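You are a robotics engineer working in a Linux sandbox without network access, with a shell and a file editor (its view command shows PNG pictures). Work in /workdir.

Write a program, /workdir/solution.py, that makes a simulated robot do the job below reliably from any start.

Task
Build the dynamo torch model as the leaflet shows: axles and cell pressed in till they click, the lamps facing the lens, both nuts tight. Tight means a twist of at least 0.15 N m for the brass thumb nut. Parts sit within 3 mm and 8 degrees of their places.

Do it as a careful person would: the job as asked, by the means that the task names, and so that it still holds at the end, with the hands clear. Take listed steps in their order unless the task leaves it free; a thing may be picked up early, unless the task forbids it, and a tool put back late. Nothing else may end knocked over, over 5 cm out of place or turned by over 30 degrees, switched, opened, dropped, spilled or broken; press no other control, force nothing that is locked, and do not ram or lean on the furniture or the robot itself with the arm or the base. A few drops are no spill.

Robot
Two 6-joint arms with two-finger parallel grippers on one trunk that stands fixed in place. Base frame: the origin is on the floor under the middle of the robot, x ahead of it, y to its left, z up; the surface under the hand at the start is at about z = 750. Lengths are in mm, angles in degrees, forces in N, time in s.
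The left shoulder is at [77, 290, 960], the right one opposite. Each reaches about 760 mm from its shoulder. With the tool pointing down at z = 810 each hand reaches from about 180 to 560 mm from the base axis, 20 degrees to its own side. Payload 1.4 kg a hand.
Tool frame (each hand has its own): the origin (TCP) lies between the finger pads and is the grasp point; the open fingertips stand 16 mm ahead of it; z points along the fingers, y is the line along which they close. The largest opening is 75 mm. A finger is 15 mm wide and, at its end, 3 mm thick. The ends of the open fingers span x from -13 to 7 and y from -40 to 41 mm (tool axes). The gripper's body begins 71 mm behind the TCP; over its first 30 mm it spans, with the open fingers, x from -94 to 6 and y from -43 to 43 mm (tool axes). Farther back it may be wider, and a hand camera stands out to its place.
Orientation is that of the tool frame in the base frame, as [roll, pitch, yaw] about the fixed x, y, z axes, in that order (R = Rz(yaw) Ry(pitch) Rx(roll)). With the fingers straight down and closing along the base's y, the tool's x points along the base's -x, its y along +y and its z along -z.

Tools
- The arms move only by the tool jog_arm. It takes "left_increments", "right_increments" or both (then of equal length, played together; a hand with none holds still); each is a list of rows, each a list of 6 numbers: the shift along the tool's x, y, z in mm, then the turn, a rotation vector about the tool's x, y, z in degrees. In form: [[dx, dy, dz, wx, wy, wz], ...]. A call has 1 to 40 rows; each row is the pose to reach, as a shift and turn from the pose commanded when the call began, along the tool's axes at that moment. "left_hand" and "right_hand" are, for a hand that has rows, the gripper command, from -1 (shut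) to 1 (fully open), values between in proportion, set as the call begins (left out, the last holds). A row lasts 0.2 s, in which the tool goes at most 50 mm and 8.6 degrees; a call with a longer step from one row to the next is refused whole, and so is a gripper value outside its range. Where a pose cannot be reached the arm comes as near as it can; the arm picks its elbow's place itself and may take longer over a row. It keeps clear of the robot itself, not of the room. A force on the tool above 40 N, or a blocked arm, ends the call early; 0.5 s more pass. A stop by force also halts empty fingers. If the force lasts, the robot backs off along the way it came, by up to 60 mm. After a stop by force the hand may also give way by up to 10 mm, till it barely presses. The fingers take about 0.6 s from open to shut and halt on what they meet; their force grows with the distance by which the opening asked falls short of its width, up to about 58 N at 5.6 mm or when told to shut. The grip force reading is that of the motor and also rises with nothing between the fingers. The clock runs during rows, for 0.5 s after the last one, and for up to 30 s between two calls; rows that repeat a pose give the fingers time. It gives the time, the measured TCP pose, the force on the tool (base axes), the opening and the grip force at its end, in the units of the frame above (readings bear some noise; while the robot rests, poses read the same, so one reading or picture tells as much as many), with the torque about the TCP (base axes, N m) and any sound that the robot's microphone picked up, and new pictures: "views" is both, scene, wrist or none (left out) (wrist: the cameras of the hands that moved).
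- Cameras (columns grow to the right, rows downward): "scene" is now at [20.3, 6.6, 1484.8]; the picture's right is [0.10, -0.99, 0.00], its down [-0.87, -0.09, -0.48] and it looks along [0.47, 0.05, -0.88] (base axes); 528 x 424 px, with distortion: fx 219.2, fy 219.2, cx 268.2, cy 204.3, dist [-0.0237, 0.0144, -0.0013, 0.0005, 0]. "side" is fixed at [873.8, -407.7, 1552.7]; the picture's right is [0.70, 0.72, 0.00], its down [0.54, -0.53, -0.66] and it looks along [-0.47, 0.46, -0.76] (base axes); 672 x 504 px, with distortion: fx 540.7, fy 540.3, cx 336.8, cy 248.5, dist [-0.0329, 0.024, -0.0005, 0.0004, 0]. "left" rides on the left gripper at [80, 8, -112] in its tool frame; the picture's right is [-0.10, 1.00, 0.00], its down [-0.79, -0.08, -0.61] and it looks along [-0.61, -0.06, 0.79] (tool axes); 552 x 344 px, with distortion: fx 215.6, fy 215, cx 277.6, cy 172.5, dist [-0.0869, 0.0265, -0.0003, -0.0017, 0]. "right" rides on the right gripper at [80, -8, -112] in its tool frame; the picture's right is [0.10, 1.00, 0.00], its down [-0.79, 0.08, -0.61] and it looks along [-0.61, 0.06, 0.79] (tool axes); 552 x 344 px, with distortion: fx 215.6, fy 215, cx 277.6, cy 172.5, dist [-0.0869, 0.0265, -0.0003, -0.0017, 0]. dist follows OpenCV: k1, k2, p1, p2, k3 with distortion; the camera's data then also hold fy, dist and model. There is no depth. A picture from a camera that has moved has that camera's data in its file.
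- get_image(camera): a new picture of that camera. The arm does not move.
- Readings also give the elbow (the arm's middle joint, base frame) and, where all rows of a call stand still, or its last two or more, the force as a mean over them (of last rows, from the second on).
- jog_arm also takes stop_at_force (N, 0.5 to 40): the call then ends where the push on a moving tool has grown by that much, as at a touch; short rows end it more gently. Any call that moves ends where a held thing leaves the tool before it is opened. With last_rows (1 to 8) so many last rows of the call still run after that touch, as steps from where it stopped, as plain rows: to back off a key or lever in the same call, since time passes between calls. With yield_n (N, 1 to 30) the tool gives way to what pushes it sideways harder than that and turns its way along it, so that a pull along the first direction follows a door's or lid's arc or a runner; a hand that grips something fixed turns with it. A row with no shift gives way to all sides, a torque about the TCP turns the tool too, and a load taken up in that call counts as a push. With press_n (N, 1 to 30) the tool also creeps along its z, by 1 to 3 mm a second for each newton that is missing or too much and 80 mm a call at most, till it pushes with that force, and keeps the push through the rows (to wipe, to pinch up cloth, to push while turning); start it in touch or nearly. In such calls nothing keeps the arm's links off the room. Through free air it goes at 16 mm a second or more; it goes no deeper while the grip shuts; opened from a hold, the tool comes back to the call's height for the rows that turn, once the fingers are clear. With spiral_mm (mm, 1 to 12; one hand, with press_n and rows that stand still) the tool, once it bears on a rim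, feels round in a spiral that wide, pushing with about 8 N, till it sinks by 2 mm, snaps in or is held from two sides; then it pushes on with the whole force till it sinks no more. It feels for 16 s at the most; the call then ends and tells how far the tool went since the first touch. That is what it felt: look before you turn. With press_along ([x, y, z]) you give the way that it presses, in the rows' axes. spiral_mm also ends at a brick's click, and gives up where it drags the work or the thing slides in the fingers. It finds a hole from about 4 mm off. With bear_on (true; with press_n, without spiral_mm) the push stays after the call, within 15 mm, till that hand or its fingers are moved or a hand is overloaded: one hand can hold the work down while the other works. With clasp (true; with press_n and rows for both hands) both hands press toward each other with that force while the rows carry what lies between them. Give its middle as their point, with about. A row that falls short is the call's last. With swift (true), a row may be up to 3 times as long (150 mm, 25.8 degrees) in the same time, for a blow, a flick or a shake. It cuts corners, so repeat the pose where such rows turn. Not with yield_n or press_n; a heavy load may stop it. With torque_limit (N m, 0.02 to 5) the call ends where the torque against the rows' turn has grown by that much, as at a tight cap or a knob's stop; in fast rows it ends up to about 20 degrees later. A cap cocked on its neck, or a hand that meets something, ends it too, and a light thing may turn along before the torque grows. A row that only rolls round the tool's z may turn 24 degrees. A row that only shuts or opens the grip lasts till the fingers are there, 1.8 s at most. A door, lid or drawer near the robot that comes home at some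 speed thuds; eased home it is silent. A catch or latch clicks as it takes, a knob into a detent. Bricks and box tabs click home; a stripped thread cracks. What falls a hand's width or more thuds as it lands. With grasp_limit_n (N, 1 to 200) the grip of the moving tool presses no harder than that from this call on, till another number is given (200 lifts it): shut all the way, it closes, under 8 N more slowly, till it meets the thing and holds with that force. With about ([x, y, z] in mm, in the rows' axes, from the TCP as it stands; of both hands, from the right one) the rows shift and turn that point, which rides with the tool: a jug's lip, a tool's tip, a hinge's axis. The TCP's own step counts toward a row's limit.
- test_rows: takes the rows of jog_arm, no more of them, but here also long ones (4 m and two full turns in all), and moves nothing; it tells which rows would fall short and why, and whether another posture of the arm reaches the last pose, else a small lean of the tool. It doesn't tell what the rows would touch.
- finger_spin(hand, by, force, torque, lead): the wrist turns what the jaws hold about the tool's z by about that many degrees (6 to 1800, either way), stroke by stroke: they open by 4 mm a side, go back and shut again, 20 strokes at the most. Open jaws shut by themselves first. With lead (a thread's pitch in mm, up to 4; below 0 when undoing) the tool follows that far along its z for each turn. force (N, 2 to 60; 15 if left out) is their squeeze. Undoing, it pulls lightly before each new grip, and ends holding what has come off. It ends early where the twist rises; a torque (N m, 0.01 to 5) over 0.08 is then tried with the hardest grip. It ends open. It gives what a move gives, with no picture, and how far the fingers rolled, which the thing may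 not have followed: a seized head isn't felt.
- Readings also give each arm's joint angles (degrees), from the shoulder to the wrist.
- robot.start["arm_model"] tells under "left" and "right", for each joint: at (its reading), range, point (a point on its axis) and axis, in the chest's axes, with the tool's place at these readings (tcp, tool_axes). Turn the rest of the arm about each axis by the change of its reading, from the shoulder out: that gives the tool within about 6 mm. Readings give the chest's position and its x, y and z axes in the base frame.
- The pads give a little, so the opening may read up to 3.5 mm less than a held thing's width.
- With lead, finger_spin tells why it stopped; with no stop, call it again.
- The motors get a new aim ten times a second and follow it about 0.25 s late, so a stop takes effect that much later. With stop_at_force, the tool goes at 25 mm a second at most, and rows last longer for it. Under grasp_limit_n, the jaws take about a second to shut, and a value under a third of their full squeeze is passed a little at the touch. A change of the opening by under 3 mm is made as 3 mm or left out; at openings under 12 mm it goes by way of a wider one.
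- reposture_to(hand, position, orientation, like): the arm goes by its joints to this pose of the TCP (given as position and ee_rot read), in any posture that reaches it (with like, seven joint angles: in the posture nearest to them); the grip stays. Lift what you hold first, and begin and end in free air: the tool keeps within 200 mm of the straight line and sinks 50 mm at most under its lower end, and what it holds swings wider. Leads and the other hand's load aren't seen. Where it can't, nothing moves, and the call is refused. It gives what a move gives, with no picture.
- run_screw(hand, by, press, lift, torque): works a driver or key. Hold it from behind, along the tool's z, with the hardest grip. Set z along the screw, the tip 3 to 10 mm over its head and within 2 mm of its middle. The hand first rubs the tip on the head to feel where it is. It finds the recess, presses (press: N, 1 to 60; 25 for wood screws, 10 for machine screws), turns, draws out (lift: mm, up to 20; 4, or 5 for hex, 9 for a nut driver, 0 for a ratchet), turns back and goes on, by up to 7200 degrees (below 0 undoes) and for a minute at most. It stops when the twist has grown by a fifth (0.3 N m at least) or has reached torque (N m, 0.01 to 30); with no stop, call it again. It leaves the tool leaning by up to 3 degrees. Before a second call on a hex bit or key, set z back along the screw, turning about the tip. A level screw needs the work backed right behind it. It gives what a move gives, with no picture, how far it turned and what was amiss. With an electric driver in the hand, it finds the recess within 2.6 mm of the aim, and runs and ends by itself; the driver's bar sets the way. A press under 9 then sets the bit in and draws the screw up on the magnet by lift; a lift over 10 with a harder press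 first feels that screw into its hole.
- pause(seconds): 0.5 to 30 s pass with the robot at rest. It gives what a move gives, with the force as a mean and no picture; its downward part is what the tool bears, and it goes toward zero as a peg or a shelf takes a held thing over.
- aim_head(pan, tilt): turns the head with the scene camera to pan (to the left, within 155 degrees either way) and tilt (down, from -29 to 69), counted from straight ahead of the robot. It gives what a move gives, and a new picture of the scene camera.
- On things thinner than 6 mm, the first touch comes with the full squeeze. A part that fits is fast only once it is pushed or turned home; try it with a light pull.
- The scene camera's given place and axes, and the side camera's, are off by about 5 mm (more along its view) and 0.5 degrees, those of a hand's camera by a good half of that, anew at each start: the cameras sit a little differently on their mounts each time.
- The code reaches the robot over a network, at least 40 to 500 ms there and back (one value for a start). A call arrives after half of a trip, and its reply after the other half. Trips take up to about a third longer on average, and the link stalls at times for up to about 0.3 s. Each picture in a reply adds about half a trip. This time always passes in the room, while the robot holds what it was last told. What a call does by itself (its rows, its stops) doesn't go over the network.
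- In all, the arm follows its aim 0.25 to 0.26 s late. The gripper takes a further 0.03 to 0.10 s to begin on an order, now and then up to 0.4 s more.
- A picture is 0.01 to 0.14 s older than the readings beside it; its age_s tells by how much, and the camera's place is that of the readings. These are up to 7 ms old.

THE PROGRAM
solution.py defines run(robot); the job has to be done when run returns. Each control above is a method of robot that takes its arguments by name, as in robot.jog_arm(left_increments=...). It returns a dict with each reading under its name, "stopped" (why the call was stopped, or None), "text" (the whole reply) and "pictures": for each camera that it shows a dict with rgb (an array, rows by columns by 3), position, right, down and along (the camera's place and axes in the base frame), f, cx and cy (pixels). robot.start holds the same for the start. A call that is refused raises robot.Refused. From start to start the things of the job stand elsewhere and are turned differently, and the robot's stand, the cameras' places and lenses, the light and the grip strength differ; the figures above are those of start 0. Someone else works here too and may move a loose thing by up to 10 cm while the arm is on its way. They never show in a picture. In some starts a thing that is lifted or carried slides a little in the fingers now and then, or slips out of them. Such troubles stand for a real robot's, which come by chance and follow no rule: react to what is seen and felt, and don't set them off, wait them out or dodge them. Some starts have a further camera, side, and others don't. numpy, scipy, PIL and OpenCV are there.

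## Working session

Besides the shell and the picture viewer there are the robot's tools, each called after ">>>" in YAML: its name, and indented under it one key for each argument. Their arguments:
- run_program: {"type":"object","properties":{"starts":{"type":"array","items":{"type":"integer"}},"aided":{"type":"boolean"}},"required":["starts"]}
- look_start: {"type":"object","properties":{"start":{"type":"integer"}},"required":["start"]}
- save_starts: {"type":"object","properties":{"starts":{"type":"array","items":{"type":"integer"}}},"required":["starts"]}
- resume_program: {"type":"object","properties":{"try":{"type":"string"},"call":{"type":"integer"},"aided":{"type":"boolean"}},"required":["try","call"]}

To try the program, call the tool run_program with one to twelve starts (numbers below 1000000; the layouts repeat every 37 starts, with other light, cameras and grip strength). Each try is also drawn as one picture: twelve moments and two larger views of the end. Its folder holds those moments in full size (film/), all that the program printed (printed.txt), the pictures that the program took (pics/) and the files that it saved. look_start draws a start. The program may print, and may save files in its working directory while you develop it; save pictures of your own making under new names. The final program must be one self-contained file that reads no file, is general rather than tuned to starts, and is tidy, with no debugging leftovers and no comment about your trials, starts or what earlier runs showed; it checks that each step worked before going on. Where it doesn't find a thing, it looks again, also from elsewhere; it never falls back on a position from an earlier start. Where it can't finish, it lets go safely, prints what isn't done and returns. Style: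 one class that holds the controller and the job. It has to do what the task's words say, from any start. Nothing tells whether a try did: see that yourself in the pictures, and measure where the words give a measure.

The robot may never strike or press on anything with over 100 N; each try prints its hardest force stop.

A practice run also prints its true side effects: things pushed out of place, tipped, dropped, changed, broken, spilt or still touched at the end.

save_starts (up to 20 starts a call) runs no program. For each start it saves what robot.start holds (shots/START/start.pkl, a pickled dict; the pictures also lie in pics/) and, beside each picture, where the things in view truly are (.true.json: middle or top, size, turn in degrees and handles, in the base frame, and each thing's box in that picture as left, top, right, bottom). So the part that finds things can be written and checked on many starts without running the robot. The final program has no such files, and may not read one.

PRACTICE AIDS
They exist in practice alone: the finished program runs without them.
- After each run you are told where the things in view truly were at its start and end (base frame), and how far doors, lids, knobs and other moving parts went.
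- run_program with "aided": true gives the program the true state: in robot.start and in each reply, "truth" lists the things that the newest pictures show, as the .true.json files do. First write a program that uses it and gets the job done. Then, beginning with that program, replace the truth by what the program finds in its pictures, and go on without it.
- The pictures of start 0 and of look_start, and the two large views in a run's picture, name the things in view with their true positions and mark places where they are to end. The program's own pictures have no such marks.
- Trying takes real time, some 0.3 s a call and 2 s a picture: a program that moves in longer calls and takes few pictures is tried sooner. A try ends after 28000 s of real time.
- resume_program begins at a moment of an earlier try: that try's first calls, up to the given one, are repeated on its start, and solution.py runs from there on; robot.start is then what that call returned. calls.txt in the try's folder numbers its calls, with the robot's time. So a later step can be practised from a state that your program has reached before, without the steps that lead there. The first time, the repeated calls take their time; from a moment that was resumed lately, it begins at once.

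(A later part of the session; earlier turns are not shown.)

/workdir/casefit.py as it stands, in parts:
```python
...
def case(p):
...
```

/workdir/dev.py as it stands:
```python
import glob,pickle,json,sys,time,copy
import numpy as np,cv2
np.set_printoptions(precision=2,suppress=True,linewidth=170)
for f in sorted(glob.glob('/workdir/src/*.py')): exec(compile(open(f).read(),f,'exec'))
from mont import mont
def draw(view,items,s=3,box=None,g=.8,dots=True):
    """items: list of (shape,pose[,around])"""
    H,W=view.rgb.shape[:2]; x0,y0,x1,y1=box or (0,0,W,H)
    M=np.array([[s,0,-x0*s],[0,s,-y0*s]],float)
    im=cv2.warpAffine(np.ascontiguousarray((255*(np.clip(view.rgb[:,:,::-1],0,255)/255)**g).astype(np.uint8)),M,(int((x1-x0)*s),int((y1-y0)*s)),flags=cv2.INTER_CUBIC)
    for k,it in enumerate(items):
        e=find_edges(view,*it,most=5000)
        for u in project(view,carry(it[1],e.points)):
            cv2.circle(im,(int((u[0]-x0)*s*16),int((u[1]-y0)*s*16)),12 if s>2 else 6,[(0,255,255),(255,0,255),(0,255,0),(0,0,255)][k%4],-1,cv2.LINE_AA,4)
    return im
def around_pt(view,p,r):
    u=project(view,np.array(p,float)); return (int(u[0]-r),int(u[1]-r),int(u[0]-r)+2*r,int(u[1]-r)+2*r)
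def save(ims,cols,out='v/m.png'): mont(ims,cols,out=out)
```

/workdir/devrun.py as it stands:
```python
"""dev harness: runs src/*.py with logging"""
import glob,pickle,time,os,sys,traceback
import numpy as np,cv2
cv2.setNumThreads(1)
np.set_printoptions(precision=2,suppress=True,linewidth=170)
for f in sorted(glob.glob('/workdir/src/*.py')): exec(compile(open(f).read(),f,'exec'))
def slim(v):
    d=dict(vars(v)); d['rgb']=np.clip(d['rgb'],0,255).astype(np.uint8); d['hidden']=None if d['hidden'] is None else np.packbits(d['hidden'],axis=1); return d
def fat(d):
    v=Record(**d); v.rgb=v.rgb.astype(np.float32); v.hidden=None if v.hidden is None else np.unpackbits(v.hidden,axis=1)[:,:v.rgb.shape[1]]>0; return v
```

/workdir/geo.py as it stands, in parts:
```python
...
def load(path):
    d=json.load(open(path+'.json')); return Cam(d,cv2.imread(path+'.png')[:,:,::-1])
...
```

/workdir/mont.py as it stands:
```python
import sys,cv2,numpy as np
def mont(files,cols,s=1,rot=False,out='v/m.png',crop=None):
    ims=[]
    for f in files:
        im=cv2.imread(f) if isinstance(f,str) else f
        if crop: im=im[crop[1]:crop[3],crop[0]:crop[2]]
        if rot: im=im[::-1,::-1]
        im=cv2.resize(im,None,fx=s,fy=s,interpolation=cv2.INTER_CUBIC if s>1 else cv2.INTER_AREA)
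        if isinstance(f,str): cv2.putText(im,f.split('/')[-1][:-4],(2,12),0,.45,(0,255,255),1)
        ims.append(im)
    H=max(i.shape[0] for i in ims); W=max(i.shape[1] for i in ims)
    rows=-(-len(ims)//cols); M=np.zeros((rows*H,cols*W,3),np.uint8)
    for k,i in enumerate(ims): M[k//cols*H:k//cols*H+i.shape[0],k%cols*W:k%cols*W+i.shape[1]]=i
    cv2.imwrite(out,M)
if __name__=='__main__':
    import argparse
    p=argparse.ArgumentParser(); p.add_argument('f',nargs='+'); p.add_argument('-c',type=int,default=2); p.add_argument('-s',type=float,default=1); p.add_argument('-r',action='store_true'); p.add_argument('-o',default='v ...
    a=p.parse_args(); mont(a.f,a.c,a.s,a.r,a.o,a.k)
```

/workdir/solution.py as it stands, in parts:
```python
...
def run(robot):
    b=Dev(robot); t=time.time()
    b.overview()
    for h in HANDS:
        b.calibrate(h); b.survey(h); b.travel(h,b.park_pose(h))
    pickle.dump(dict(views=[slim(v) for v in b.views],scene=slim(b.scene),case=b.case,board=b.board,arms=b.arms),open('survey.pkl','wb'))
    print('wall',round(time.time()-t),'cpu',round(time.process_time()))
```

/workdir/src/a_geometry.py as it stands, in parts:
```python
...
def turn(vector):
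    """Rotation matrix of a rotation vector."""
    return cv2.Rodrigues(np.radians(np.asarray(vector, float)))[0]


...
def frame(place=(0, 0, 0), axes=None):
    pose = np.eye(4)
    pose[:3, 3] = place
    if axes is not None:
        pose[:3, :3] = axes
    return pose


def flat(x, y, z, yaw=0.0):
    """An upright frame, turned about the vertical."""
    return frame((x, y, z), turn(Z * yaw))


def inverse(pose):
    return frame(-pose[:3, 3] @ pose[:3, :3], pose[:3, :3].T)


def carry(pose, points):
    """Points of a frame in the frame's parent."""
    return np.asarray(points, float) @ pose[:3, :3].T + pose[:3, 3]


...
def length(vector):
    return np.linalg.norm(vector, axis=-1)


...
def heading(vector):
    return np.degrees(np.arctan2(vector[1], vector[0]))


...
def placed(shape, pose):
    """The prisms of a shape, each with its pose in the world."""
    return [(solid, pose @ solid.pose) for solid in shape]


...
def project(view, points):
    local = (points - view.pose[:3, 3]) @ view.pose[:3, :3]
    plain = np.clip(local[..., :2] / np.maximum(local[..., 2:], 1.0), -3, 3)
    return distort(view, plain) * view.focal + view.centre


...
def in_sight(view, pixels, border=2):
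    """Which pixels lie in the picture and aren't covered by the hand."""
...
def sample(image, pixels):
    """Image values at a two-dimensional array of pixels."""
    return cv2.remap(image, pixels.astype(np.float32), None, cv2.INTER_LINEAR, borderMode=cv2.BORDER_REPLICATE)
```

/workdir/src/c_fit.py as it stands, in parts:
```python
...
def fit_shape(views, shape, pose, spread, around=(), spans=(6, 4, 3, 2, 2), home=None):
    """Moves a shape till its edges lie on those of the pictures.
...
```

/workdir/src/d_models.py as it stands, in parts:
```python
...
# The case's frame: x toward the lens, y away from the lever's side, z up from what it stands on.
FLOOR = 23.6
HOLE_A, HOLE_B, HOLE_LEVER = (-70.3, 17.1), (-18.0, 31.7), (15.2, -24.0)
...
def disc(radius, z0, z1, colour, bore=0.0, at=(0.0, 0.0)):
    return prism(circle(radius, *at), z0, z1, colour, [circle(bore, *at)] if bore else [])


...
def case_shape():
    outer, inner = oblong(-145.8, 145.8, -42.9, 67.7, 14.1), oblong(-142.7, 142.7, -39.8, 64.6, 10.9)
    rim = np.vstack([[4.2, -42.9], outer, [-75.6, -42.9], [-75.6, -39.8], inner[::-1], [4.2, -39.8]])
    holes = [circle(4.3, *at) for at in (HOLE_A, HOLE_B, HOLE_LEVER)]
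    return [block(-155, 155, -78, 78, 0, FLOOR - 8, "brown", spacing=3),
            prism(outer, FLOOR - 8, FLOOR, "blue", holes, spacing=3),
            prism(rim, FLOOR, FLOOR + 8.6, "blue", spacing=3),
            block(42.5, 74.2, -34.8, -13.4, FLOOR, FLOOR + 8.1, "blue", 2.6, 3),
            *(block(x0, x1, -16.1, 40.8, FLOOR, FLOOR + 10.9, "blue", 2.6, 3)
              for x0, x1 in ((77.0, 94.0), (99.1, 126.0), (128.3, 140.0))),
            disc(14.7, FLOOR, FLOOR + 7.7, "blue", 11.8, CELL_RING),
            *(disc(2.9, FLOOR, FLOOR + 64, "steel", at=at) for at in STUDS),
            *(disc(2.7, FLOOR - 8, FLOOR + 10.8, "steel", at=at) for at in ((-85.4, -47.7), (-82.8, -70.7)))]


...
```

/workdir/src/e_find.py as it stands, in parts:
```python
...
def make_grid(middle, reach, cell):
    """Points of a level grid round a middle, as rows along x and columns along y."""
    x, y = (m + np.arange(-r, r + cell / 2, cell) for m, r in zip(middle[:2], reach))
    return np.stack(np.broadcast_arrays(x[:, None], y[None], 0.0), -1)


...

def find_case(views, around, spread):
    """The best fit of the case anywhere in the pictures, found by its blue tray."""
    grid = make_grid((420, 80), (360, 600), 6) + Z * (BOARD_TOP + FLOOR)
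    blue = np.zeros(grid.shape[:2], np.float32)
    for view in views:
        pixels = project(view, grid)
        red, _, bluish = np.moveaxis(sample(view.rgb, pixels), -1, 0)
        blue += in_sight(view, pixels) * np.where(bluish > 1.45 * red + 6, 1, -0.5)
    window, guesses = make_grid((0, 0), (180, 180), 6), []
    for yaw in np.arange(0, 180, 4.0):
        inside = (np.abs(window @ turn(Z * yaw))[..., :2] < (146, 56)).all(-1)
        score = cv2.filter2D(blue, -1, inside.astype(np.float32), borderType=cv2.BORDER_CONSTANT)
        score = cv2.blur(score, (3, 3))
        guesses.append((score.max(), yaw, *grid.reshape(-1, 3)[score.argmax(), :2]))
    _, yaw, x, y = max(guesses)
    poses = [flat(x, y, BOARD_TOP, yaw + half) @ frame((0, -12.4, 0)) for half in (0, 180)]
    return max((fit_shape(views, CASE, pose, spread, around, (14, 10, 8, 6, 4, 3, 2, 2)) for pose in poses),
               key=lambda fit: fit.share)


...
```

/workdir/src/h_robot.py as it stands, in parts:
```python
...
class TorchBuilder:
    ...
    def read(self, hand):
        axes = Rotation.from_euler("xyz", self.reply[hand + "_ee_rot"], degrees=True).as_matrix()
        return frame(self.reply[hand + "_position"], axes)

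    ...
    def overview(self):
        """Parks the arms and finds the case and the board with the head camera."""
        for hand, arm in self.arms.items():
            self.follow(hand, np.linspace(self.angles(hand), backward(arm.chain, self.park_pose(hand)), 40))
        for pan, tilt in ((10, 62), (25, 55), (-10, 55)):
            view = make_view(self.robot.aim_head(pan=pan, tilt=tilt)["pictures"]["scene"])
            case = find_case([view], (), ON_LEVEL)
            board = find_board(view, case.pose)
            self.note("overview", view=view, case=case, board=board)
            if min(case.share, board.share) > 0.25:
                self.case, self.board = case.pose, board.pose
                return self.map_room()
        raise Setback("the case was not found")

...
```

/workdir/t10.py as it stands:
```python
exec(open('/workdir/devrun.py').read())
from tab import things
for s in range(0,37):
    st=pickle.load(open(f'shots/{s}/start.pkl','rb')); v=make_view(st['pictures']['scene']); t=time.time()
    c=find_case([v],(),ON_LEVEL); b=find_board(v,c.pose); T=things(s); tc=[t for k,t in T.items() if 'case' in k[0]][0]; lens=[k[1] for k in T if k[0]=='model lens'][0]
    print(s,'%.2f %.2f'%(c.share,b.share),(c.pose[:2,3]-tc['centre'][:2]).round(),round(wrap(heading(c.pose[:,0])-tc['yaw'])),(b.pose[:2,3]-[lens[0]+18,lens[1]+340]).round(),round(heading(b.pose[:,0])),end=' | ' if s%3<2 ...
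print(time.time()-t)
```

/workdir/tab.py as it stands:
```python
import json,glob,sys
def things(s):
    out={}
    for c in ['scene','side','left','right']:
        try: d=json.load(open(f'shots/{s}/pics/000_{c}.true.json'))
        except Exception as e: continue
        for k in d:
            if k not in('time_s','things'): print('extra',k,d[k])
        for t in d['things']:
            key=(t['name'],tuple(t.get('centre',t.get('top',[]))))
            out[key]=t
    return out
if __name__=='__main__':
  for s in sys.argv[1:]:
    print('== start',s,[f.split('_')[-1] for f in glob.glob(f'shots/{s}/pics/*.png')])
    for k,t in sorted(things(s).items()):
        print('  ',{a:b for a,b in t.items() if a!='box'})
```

```bash
cd /workdir && python3 - <<'EOF'
s=open('src/e_find.py').read()
s=s[:s.index("def find_case")]+'''def find_oblong(evidence, grid, halves, yaws):
    """The level pose of the oblong that has most evidence along the inside of its rim and least along the outside."""
    cell = grid[1, 0, 0] - grid[0, 0, 0]
    window, guesses = make_grid((0, 0), [cell * (length(halves) // cell + 6)] * 2, cell), []
    for yaw in yaws:
        beyond = (np.abs(window @ turn(Z * yaw))[..., :2] - halves).max(-1)
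        band = (-np.clip(beyond / cell, -1, 1) * (np.abs(beyond) < 28)).astype(np.float32)
        score = cv2.filter2D(evidence.astype(np.float32), -1, band, borderType=cv2.BORDER_CONSTANT)
        guesses.append((score.max(), *grid.reshape(-1, 3)[score.argmax(), :2], yaw))
    _, x, y, yaw = max(guesses)
    return flat(x, y, BOARD_TOP, yaw)


def find_case(views, around, spread):
    """The best fit of the case anywhere in the pictures, found by its blue tray."""
    grid, blue = make_grid((420, 80), (360, 600), 6) + Z * (BOARD_TOP + FLOOR), 0
    for view in views:
        pixels = project(view, grid)
        red, _, bluish = np.moveaxis(sample(view.rgb, pixels), -1, 0)
        blue += in_sight(view, pixels) * np.where(bluish > 1.45 * red + 6, 1, -0.3)
    tray = find_oblong(blue, grid, (146, 55), np.arange(0, 180, 4.0))
    poses = [tray @ flat(0, 0, 0, half) @ frame((0, -12.4, 0)) for half in (0, 180)]
    return max((fit_shape(views, CASE, pose, spread, around, (14, 10, 8, 6, 4, 3, 2, 2)) for pose in poses),
               key=lambda fit: fit.share)


def find_board(view, around):
    """The best fit of the wooden board on the white table."""
    grid = make_grid((420, 80), (330, 660), 6) + Z * BOARD_TOP
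    pixels = project(view, grid)
    colours = sample(view.rgb, pixels) + 1
    warmth = np.log(colours[..., 0] / colours[..., 2])
    bright = in_sight(view, pixels) & (colours[..., 0] > 0.6 * np.percentile(colours[..., 0], 80))
    wooden = np.clip((warmth - np.percentile(warmth[bright], 20) - 0.12) / 0.08, -1, 1)
    pose = find_oblong(wooden * bright, grid, (167.5, 375), np.arange(-20, 21, 2.0)) @ frame((-7.5, 0, 0))
    return fit_shape([view], BOARD, pose, (5, 5, 0.01, 0.01, 0.01, 1), around, (3, 2, 2))
'''
open('src/e_find.py','w').write(s)
s=open('src/h_robot.py').read()
s=s.replace("find_board(view, case.pose)","find_board(view, placed(CASE, case.pose) + placed([STAND], np.eye(4)))")
open('src/h_robot.py','w').write(s)
EOF
sed -i 's/find_board(v,c.pose)/find_board(v,placed(CASE,c.pose)+placed([STAND],np.eye(4)))/' t10.py; python3 t10.py
```

```text
0 0.76 0.49 [-1.  1.] 0 [-3.  3.] 0 | 1 0.74 0.30 [9. 8.] -1 [2. 8.] 1 | 2 0.87 0.32 [6. 4.] 0 [ 4. -4.] 0
3 0.76 0.34 [10.  6.] 0 [7. 5.] 0 | 4 0.65 0.61 [ 7. -2.] 0 [ 2. -3.] 0 | 5 0.66 0.52 [4. 2.] 0 [4. 2.] -1
6 0.84 0.48 [ 0. -1.] 0 [-2.  2.] 0 | 7 0.75 0.51 [1. 0.] 0 [ 1. -1.] 0 | 8 0.72 0.50 [-0.  7.] 0 [-3.  9.] 0
9 0.77 0.55 [ 0. -0.] 0 [-2.  2.] 0 | 10 0.81 0.52 [ 0. -1.] 0 [-1.  1.] 0 | 11 0.74 0.50 [-10.   4.] 0 [-12.   5.] 0
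12 0.76 0.52 [1. 9.] 0 [-2. 10.] 1 | 13 0.78 0.48 [0. 2.] 0 [0. 1.] -1 | 14 0.74 0.54 [6. 4.] 0 [1. 1.] 0
15 0.84 0.54 [-5. 11.] 0 [-5. 13.] 0 | 16 0.81 0.52 [ 7. -0.] 0 [5. 1.] 0 | 17 0.79 0.51 [2. 2.] 0 [-3.  1.] 0
18 0.84 0.50 [-4.  9.] 0 [-8. 10.] 0 | 19 0.73 0.56 [4. 4.] 0 [1. 5.] 0 | 20 0.69 0.58 [5. 6.] 0 [2. 8.] 0
21 0.72 0.39 [13.  9.] 0 [11. 13.] 0 | 22 0.74 0.58 [5. 5.] 0 [1. 5.] 1 | 23 0.84 0.56 [14.  2.] 0 [ 9. -1.] 0
24 0.87 0.51 [0. 0.] 0 [-3. -1.] 0 | 25 0.76 0.39 [6. 5.] 0 [-0.  3.] 0 | 26 0.69 0.46 [7. 2.] 0 [4. 2.] 0
27 0.60 0.52 [4. 6.] 0 [0. 5.] 0 | 28 0.66 0.60 [ 8. -1.] 0 [ 5. -1.] 0 | 29 0.79 0.28 [8. 1.] 0 [ 3. -1.] 0
30 0.73 0.43 [-1. -2.] 0 [-3. -1.] 0 | 31 0.47 0.54 [ -2. -23.] 0 [-3. -3.] 0 | 32 0.66 0.50 [12.  2.] 0 [8. 1.] 0
33 0.83 0.35 [6. 3.] 0 [6. 2.] 0 | 34 0.68 0.59 [-5.  5.] 0 [-9.  6.] 0 | 35 0.87 0.60 [7. 0.] 0 [3. 1.] 0
36 0.81 0.56 [ 8. -7.] 0 [ 6. -8.] 0 | 0.29198312759399414
```

>>> run_program:
  starts: [0,6,9,32]
  aided: true

```text
start 0: the program ran to its end; ended at 204 s after 105 calls; force stops 0; side effects: none; picture: runs/012_start0/film.png
truly, at the start (base frame, mm): torch model case middle [455.0, 95.0, 805.0], turned -90.0 degrees; toothed lever middle [342.0, 355.0, 765.0], turned -113.0 degrees; black pinion middle [425.0, 470.0, 772.0], turned -155.0 degrees; copper coil middle [301.0, 202.0, 766.0], turned 34.0 degrees; model flywheel middle [631.0, 303.0, 766.0], turned -14.0 degrees; short white pinion middle [514.0, 284.0, 767.0], turned 179.0 degrees; yellow gear middle [631.0, 416.0, 769.0], turned 28.0 degrees; red switch block middle [294.0, -57.0, 770.0], turned 143.0 degrees; lamp board middle [474.0, -126.0, 780.0], turned -13.0 degrees; model reflector middle [258.0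, -312.0, 760.0], turned 134.0 degrees; model lens middle [437.0, -245.0, 780.0], turned -90.0 degrees; spacer sleeve middle [358.0, -137.0, 784.0], turned 178.0 degrees; spacer sleeve middle [267.0, -162.0, 757.0], turned -100.0 degrees; clear cover middle [592.0, 95.0, 776.0], turned -90.0 degrees; steel axle middle [587.0, -120.0, 787.0], turned -90.0 degrees; steel axle middle [587.0, -175.0, 787.0], turned -90.0 degrees
truly, at the end (base frame, mm): torch model case middle [455.0, 95.0, 805.0], turned -90.0 degrees; toothed lever middle [342.0, 355.0, 765.0], turned -113.0 degrees; black pinion middle [425.0, 470.0, 772.0], turned -155.0 degrees; copper coil middle [301.0, 202.0, 766.0], turned 34.0 degrees; model flywheel middle [631.0, 303.0, 766.0], turned -14.0 degrees; short white pinion middle [514.0, 284.0, 767.0], turned 179.0 degrees; yellow gear middle [631.0, 416.0, 769.0], turned 28.0 degrees; red switch block middle [294.0, -57.0, 770.0], turned 143.0 degrees; lamp board middle [474.0, -126.0, 780.0], turned -13.0 degrees; model reflector middle [258.0, -312.0, 760.0], turned 134.0 degrees; model lens middle [437.0, -245.0, 780.0], turned -90.0 degrees; spacer sleeve middle [358.0, -137.0, 784.0], turned 178.0 degrees; spacer sleeve middle [267.0, -162.0, 757.0], turned -100.0 degrees; clear cover middle [592.0, 95.0, 776.0], turned -90.0 degrees; steel axle middle [587.0, -120.0, 787.0], turned -90.0 degrees; steel axle middle [587.0, -175.0, 787.0], turned -90.0 degrees
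overview 0.8294032288191122 0.6204993432139723 [453.78  96.03 760.  ] [451.5   96.94 760.  ]
left [0.91 0.89 0.83 0.88 0.81 0.9  0.77 0.89 0.89 0.88 0.91 0.89 0.79 0.9 ] rms [0.42 0.78 0.36 0.14 0.13 0.14]
right [0.81 0.86 0.87 0.91 0.86 0.85 0.76 0.86 0.83 0.64 0.87 0.83 0.82 0.78] rms [0.61 0.62 0.32 0.25 0.29 0.11]
wall 194 cpu 8

start 6: the program ran to its end; ended at 163 s after 103 calls; force stops 0; side effects: none; picture: runs/012_start6/film.png
truly, at the start (base frame, mm): torch model case middle [311.0, 51.0, 805.0], turned 90.0 degrees; toothed lever middle [257.0, 284.0, 765.0], turned 89.0 degrees; black pinion middle [277.0, 417.0, 772.0], turned 109.0 degrees; copper coil middle [360.0, 255.0, 766.0], turned 72.0 degrees; model flywheel middle [517.0, 231.0, 766.0], turned -105.0 degrees; short white pinion middle [181.0, 249.0, 762.0], turned -168.0 degrees; yellow gear middle [467.0, 365.0, 769.0], turned -90.0 degrees; red switch block middle [201.0, -186.0, 770.0], turned 85.0 degrees; lamp board middle [339.0, -150.0, 780.0], turned -93.0 degrees; model reflector middle [337.0, -230.0, 778.0], turned -90.0 degrees; model lens middle [337.0, -295.0, 780.0], turned -90.0 degrees; spacer sleeve middle [274.0, -178.0, 784.0], turned 157.0 degrees; spacer sleeve middle [245.0, -237.0, 784.0], turned -34.0 degrees; clear cover middle [492.0, 45.0, 776.0], turned -90.0 degrees; steel axle middle [487.0, -170.0, 787.0], turned -90.0 degrees; steel axle middle [487.0, -225.0, 787.0], turned -90.0 degrees
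truly, at the end (base frame, mm): torch model case middle [311.0, 51.0, 805.0], turned 90.0 degrees; toothed lever middle [257.0, 284.0, 765.0], turned 89.0 degrees; black pinion middle [277.0, 417.0, 772.0], turned 109.0 degrees; copper coil middle [360.0, 255.0, 766.0], turned 72.0 degrees; model flywheel middle [517.0, 231.0, 766.0], turned -105.0 degrees; short white pinion middle [181.0, 249.0, 762.0], turned -168.0 degrees; yellow gear middle [467.0, 365.0, 769.0], turned -90.0 degrees; red switch block middle [201.0, -186.0, 770.0], turned 85.0 degrees; lamp board middle [339.0, -150.0, 780.0], turned -93.0 degrees; model reflector middle [337.0, -230.0, 778.0], turned -90.0 degrees; model lens middle [337.0, -295.0, 780.0], turned -90.0 degrees; spacer sleeve middle [274.0, -178.0, 784.0], turned 157.0 degrees; spacer sleeve middle [245.0, -237.0, 784.0], turned -34.0 degrees; clear cover middle [492.0, 45.0, 776.0], turned -90.0 degrees; steel axle middle [487.0, -170.0, 787.0], turned -90.0 degrees; steel axle middle [487.0, -225.0, 787.0], turned -90.0 degrees
overview 0.8709610692685267 0.5826508781373049 [312.1   49.43 760.  ] [353.8   47.04 760.  ]
left [0.81 0.76 0.81 0.88 0.74 0.83 0.76 0.75 0.81 0.75 0.8  0.79 0.72 0.8 ] rms [0.62 0.65 0.4  0.21 0.29 0.12]
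right [0.87 0.86 0.86 0.85 0.88 0.84 0.88 0.9  0.89 0.86 0.84 0.77 0.91 0.84] rms [0.49 0.49 0.27 0.15 0.15 0.1 ]
wall 171 cpu 8

start 9: the program ran to its end; ended at 170 s after 102 calls; force stops 0; side effects: none; picture: runs/012_start9/film.png
truly, at the start (base frame, mm): torch model case middle [355.0, 45.0, 805.0], turned -90.0 degrees; toothed lever middle [246.0, 330.0, 765.0], turned 100.0 degrees; black pinion middle [440.0, 460.0, 761.0], turned 7.0 degrees; copper coil middle [213.0, 26.0, 766.0], turned 101.0 degrees; model flywheel middle [508.0, 347.0, 766.0], turned 52.0 degrees; short white pinion middle [181.0, 211.0, 762.0], turned -167.0 degrees; yellow gear middle [385.0, 280.0, 769.0], turned -13.0 degrees; red switch block middle [206.0, -133.0, 770.0], turned -56.0 degrees; lamp board middle [337.0, -169.0, 780.0], turned -90.0 degrees; model reflector middle [337.0, -350.0, 775.0], turned -17.0 degrees; model lens middle [337.0, -295.0, 780.0], turned -90.0 degrees; spacer sleeve middle [444.0, -161.0, 784.0], turned 98.0 degrees; spacer sleeve middle [408.0, -330.0, 784.0], turned -151.0 degrees; clear cover middle [492.0, 45.0, 776.0], turned -90.0 degrees; steel axle middle [487.0, -170.0, 787.0], turned -90.0 degrees; steel axle middle [487.0, -225.0, 787.0], turned -90.0 degrees
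truly, at the end (base frame, mm): torch model case middle [355.0, 45.0, 805.0], turned -90.0 degrees; toothed lever middle [246.0, 330.0, 765.0], turned 100.0 degrees; black pinion middle [440.0, 460.0, 761.0], turned 7.0 degrees; copper coil middle [213.0, 26.0, 766.0], turned 101.0 degrees; model flywheel middle [508.0, 347.0, 766.0], turned 52.0 degrees; short white pinion middle [181.0, 211.0, 762.0], turned -167.0 degrees; yellow gear middle [385.0, 280.0, 769.0], turned -13.0 degrees; red switch block middle [206.0, -133.0, 770.0], turned -56.0 degrees; lamp board middle [337.0, -169.0, 780.0], turned -90.0 degrees; model reflector middle [337.0, -350.0, 775.0], turned -17.0 degrees; model lens middle [337.0, -295.0, 780.0], turned -90.0 degrees; spacer sleeve middle [444.0, -161.0, 784.0], turned 98.0 degrees; spacer sleeve middle [408.0, -330.0, 784.0], turned -151.0 degrees; clear cover middle [492.0, 45.0, 776.0], turned -90.0 degrees; steel axle middle [487.0, -170.0, 787.0], turned -90.0 degrees; steel axle middle [487.0, -225.0, 787.0], turned -90.0 degrees
overview 0.8055278095493903 0.5966554441754861 [354.73  45.08 760.  ] [353.    46.73 760.  ]
left [0.84 0.81 0.76 0.82 0.85 0.91 0.92 0.87 0.91 0.83 0.88 0.74 0.89 0.87] rms [0.78 0.61 0.53 0.18 0.21 0.12]
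right [0.81 0.74 0.86 0.8  0.72 0.85 0.87 0.75 0.84 0.68 0.71 0.76 0.81 0.74] rms [0.63 0.47 0.5  0.09 0.22 0.11]
wall 174 cpu 8

start 32: the program ran to its end; ended at 192 s after 105 calls; force stops 0; side effects: none; picture: runs/012_start32/film.png
truly, at the start (base frame, mm): torch model case middle [405.0, 45.0, 805.0], turned -90.0 degrees; toothed lever middle [309.0, 302.0, 765.0], turned -5.0 degrees; black pinion middle [459.0, 454.0, 761.0], turned -3.0 degrees; copper coil middle [431.0, 236.0, 766.0], turned -86.0 degrees; model flywheel middle [588.0, 270.0, 764.0], turned 167.0 degrees; short white pinion middle [222.0, 56.0, 761.0], turned -80.0 degrees; yellow gear middle [517.0, 365.0, 769.0], turned -90.0 degrees; red switch block middle [292.0, -72.0, 770.0], turned 126.0 degrees; lamp board middle [439.0, -168.0, 780.0], turned -179.0 degrees; model reflector middle [553.0, -332.0, 778.0], turned 108.0 degrees; model lens middle [387.0, -295.0, 780.0], turned -90.0 degrees; spacer sleeve middle [333.0, -195.0, 784.0], turned 111.0 degrees; spacer sleeve middle [334.0, -370.0, 757.0], turned 179.0 degrees; clear cover middle [542.0, 45.0, 776.0], turned -90.0 degrees; steel axle middle [537.0, -170.0, 787.0], turned -90.0 degrees; steel axle middle [537.0, -225.0, 787.0], turned -90.0 degrees
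truly, at the end (base frame, mm): torch model case middle [405.0, 45.0, 805.0], turned -90.0 degrees; toothed lever middle [309.0, 302.0, 765.0], turned -5.0 degrees; black pinion middle [459.0, 454.0, 761.0], turned -3.0 degrees; copper coil middle [431.0, 236.0, 766.0], turned -86.0 degrees; model flywheel middle [588.0, 270.0, 764.0], turned 167.0 degrees; short white pinion middle [222.0, 56.0, 761.0], turned -80.0 degrees; yellow gear middle [517.0, 365.0, 769.0], turned -90.0 degrees; red switch block middle [292.0, -72.0, 770.0], turned 126.0 degrees; lamp board middle [439.0, -168.0, 780.0], turned -179.0 degrees; model reflector middle [553.0, -332.0, 778.0], turned 108.0 degrees; model lens middle [387.0, -295.0, 780.0], turned -90.0 degrees; spacer sleeve middle [333.0, -195.0, 784.0], turned 111.0 degrees; spacer sleeve middle [334.0, -370.0, 757.0], turned 179.0 degrees; clear cover middle [542.0, 45.0, 776.0], turned -90.0 degrees; steel axle middle [537.0, -170.0, 787.0], turned -90.0 degrees; steel axle middle [537.0, -225.0, 787.0], turned -90.0 degrees
overview 0.8424792767648911 0.5095638432335147 [417.24  48.47 760.  ] [412.56  46.78 760.  ]
left [0.83 0.81 0.74 0.8  0.79 0.86 0.86 0.78 0.87 0.86 0.88 0.85 0.87 0.84] rms [0.61 0.57 0.37 0.13 0.16 0.13]
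right [0.91 0.9  0.86 0.69 0.75 0.87 0.86 0.76 0.81 0.9  0.79 0.86 0.84 0.83] rms [0.78 0.47 0.3  0.14 0.19 0.12]
wall 186 cpu 8
```

```bash
cd /workdir && cat >> dev.py <<'EOF'
def fat(d):
    v=Record(**d); v.rgb=v.rgb.astype(np.float32); v.hidden=None if v.hidden is None else np.unpackbits(v.hidden,axis=1)[:,:v.rgb.shape[1]]>0; return v
def survey(run):
    d=Record(**pickle.load(open(f'runs/{run}/survey.pkl','rb'))); d.views=[fat(v) for v in d.views]; d.scene=fat(d.scene); return d
def best_views(views,p,n=3):
    p=np.array(p,float); V=[v for v in views if in_sight(v,project(v,p+np.array([[15,15,0],[-15,15,0],[15,-15,0],[-15,-15,0]])),4).all()]
    return sorted(V,key=lambda v:length(v.pose[:3,3]-p))[:n]
def ortho(v,mid,reach,cell,z):
    g=make_grid(mid,reach,cell)+Z*z; u=project(v,g); im=sample(v.rgb,u)*in_sight(v,u,0)[...,None]
    return np.ascontiguousarray(np.clip(im[::-1,::-1,::-1],0,255).astype(np.uint8))
EOF
cat > t11.py <<'EOF'
from dev import *
d=survey('012_start0'); ar=placed(CASE,d.case)
f=fit_shape(d.views,BOARD,d.board,ON_LEVEL,ar,(6,4,3,2,2)); print(f.share,f.pose[:3,3]-d.case[:3,3],heading(f.pose[:,0]))
ims=[]
for p in((60,-270,0),(137,0,14)):
  p=carry(f.pose,p)
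  for v in best_views(d.views,p,2): ims.append(draw(v,[(BOARD,f.pose,ar)],3,around_pt(v,p,125))[::-1,::-1][150:650].copy())
save(ims,2)
EOF
python3 t11.py
```

```text
0.31494224606409815 [-2.09  1.59 -0.  ] -0.020762244998668713
```

View /workdir/v/m.png

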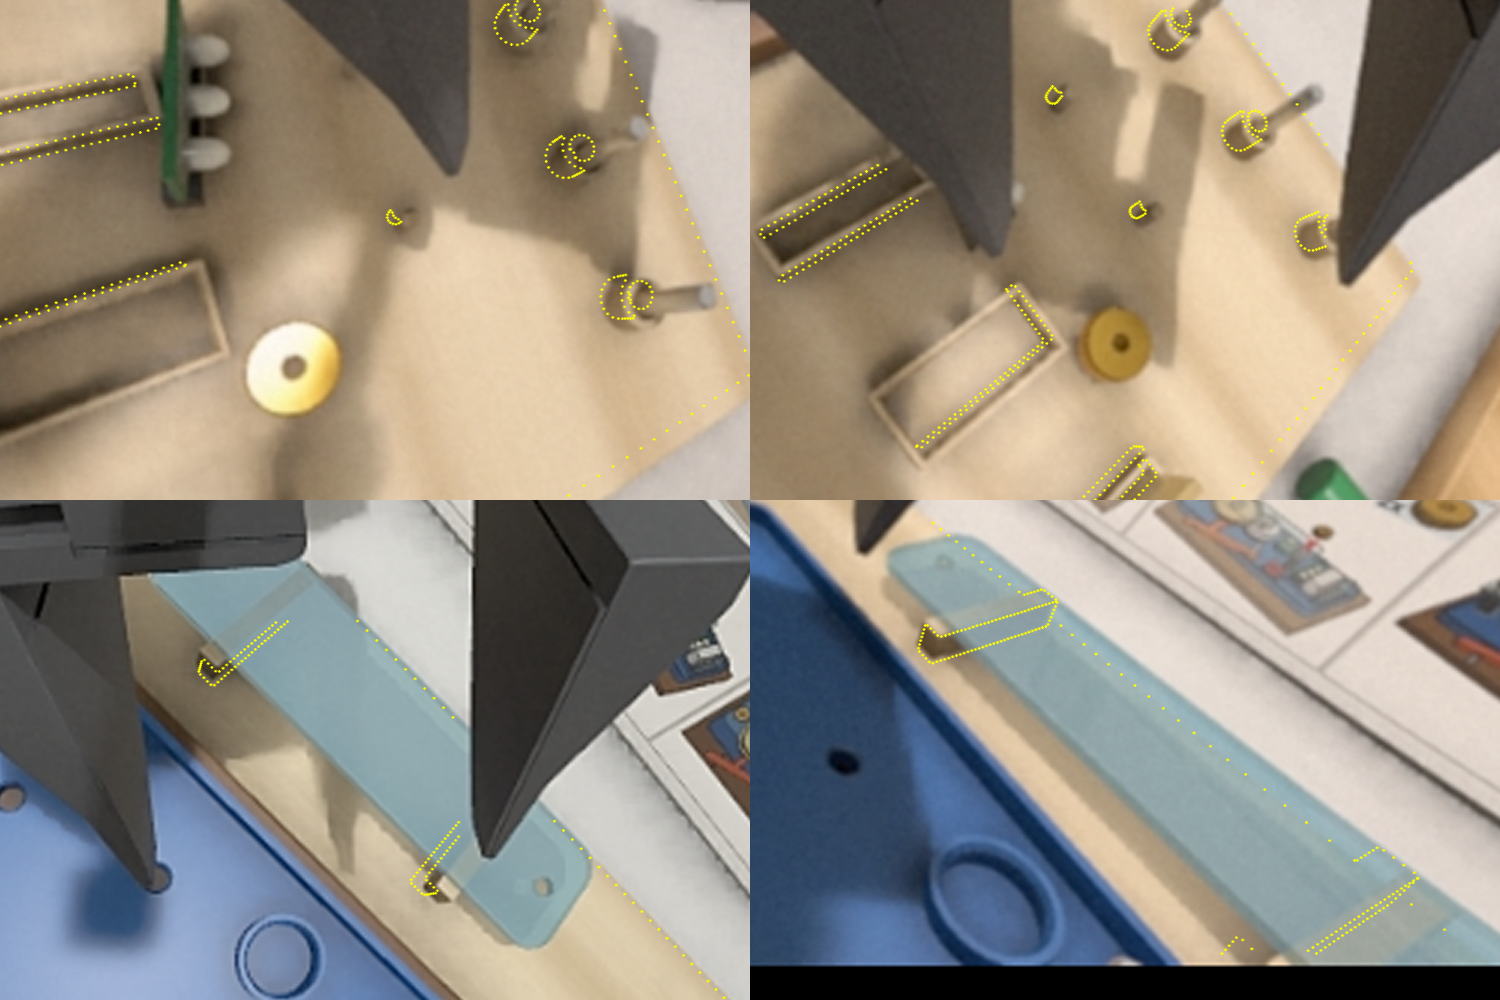

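```bash
cd /workdir && cat > t12.py <<'EOF'
from dev import *
from tab import things
SH={'copper coil':[disc(22,0,11,'grey'),disc(18.5,11,11.05,'copper',8.5),disc(4.3,11,11.1,'hand')],'black pinion':[disc(10.8,0,24,'black',4.3)],'model flywheel':[disc(27,0,12,'steel'),disc(4.3,12,12.1,'hand')],
 'yellow gear':[disc(40,0,7,'yellow'),disc(10,7,19,'yellow',4.3)],'spacer sleeve':[disc(8,0,48,'black',3.5)],'steel axle':[disc(4,16,54,'steel'),disc(7.5,0,16,'board',4.8)],'short white pinion':[disc(10.8,0,14,'white',4.3)]}
for run in('012_start0','012_start6','012_start9','012_start32'):
    d=survey(run); T=things(int(run[9:])); tc=[t for k,t in T.items() if 'case' in k[0]][0]
    Tc=flat(*tc['centre'][:2],760,tc['yaw']); W=d.case@inverse(Tc); print(run)
    for k,t in T.items():
        if k[0] in SH and t['tilt']==0:
            p=W@flat(*k[1][:2],t['foot_top_z'][0]); V=best_views(d.views,p[:3,3],6)
            f=fit_shape(V,SH[k[0]],p,(8,8,8,.01,.01,.01),(),(8,6,4,3,2,2))
            print('  %-20s'%k[0],(p[:2,3]-d.case[:2,3]).round(),'%.2f'%f.share,(f.pose[:3,3]-p[:3,3]).round(1),''.join(v.hand[0] for v in V))
EOF
python3 t12.py
```

```text
012_start0
  black pinion         [-29. 375.] 0.45 [ 0.6 -1.8 -1.5] llllll
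  copper coil          [-154.  107.] 0.79 [-0.5  0.5 -1.8] lllllr
  model flywheel       [176. 208.] 0.81 [ 1.2  0.7 -3.3] lllrrr
  short white pinion   [ 59. 189.] 0.49 [-2.2 -2.7  0.7] lllrlr
  yellow gear          [177. 321.] 0.46 [-2.4 -2.6 -0.8] lllllr
  spacer sleeve        [ -98. -232.] 0.52 [-0.9 -1.6 -1. ] rrrrrr
  steel axle           [ 131. -215.] 0.58 [ 0.6 -0.5 -3.6] rrllrl
  steel axle           [ 131. -270.] 0.57 [ 1.2 -1.6 -5.3] rrrrll
012_start6
  black pinion         [-36. 366.] 0.57 [-4.1 -1.6 -0.4] llrrlr
  copper coil          [ 48. 204.] 0.59 [-1.7 -0.1 -0. ] lllllr
  model flywheel       [205. 181.] 0.60 [-1.3  0.7 -1.2] llrllr
  yellow gear          [154. 315.] 0.37 [-6.3 -0.4  0.7] llllrl
  spacer sleeve        [ -36. -229.] 0.75 [ 0.3 -1.  -2.8] rrrrlr
  spacer sleeve        [ -64. -288.] 0.79 [ 0.5 -1.1 -2.5] rrrrrr
  steel axle           [ 177. -220.] 0.69 [ 0.8  0.4 -2.1] rrrrrr
  steel axle           [ 178. -275.] 0.69 [ 0.9  0.2 -3.1] rrrrrr
012_start9
  copper coil          [-142.  -19.] 0.59 [-0.9 -0.2 -1.9] rlrlrr
  model flywheel       [153. 302.] 0.58 [-1.6  0.3 -1.8] llllrl
  yellow gear          [ 30. 235.] 0.33 [ 0.3  0.1 -3.7] llllrr
  spacer sleeve        [  89. -206.] 0.74 [ 0.1 -0.8 -2. ] rlrlrl
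  spacer sleeve        [  53. -375.] 0.54 [-1.1  0.  -1.7] rrrrrl
  steel axle           [ 132. -215.] 0.68 [ 0.6 -0.8 -4.4] lrlrll
  steel axle           [ 132. -270.] 0.61 [ 0.3 -0.7 -4.3] rrrlll
012_start32
  copper coil          [ 26. 191.] 0.73 [ 0.3  0.3 -2.4] llrrrl
  yellow gear          [113. 320.] 0.32 [-2.5 -1.4 -0.4] llllll
  spacer sleeve        [ -72. -240.] 0.55 [-0.7 -0.6 -1.7] rrrrrr
  steel axle           [ 132. -215.] 0.56 [ 0.  -1.2 -5.2] rrrrll
  steel axle           [ 132. -270.] 0.72 [-0.5 -0.2 -3.2] rrrlrr
```

```bash
cd /workdir && sed -i 's/^FLOOR = 23.6/FLOOR = 26.0/; s/block(-155, 155, -78, 78, 0, FLOOR - 8/block(-155, 155, -78, 78, 2.4, FLOOR - 8/; s/FLOOR, FLOOR + 64, "steel"/FLOOR, FLOOR + 64.5, "steel"/' src/d_models.py && python3 - <<'EOF'
s=open('dev.py').read()
s=s.replace("d.scene=fat(d.scene); return d","d.scene=fat(d.scene)\n    if run[:3]=='012':\n        for v in d.views: v.pose[2,3]+=2.4\n    return d")
s+='''
def gridded(v,pose,x0,x1,y0,y1,z,s=6,step=10):
    xs=np.arange(x0,x1,1/s); ys=np.arange(y1,y0,-1/s); P=carry(pose,np.stack(np.broadcast_arrays(xs[None],ys[:,None],float(z)),-1))
    im=cv2.remap(v.rgb,project(v,P).astype(np.float32),None,cv2.INTER_CUBIC); im=np.ascontiguousarray((255*(np.clip(im[...,::-1],0,255)/255)**.8).astype(np.uint8))
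    for x in range(int(np.ceil(x0/step))*step,x1,step):
        for y in range(int(np.ceil(y0/step))*step,y1,step): cv2.drawMarker(im,(int((x-x0)*s),int((y1-y)*s)),(255,0,0) if x and y else (0,0,255),0,5)
        if x%(2*step)==0: cv2.putText(im,str(x),(int((x-x0)*s)-8,10),0,.35,(255,0,0))
    for y in range(int(np.ceil(y0/step))*step,y1,step): cv2.putText(im,str(y),(0,int((y1-y)*s)+3),0,.35,(255,0,0))
    return im
'''
open('dev.py','w').write(s)
EOF
cat > t13.py <<'EOF'
from dev import *
from tab import things
ims=[]
for run in('012_start0','012_start32'):
    d=survey(run); T=things(int(run[9:])); tc=[t for k,t in T.items() if 'case' in k[0]][0]
    W=d.case@inverse(flat(*tc['centre'][:2],760,tc['yaw'])); t=[t for k,t in T.items() if 'lever' in k[0]][0]
    p=W@flat(*t['centre'][:2],760,t['yaw'])
    V=[v for v in d.views if in_sight(v,project(v,carry(p,[[x,y,10] for x in(-60,0,60) for y in (-45,0,45)]))).mean()>.8]; V.sort(key=lambda v:length(v.pose[:3,3]-p[:3,3]))
    for v in V[:2]: ims.append(gridded(v,p,-75,75,-55,55,10,5))
save(ims,2)
EOF
python3 t13.py
```

```text
(no output)
```

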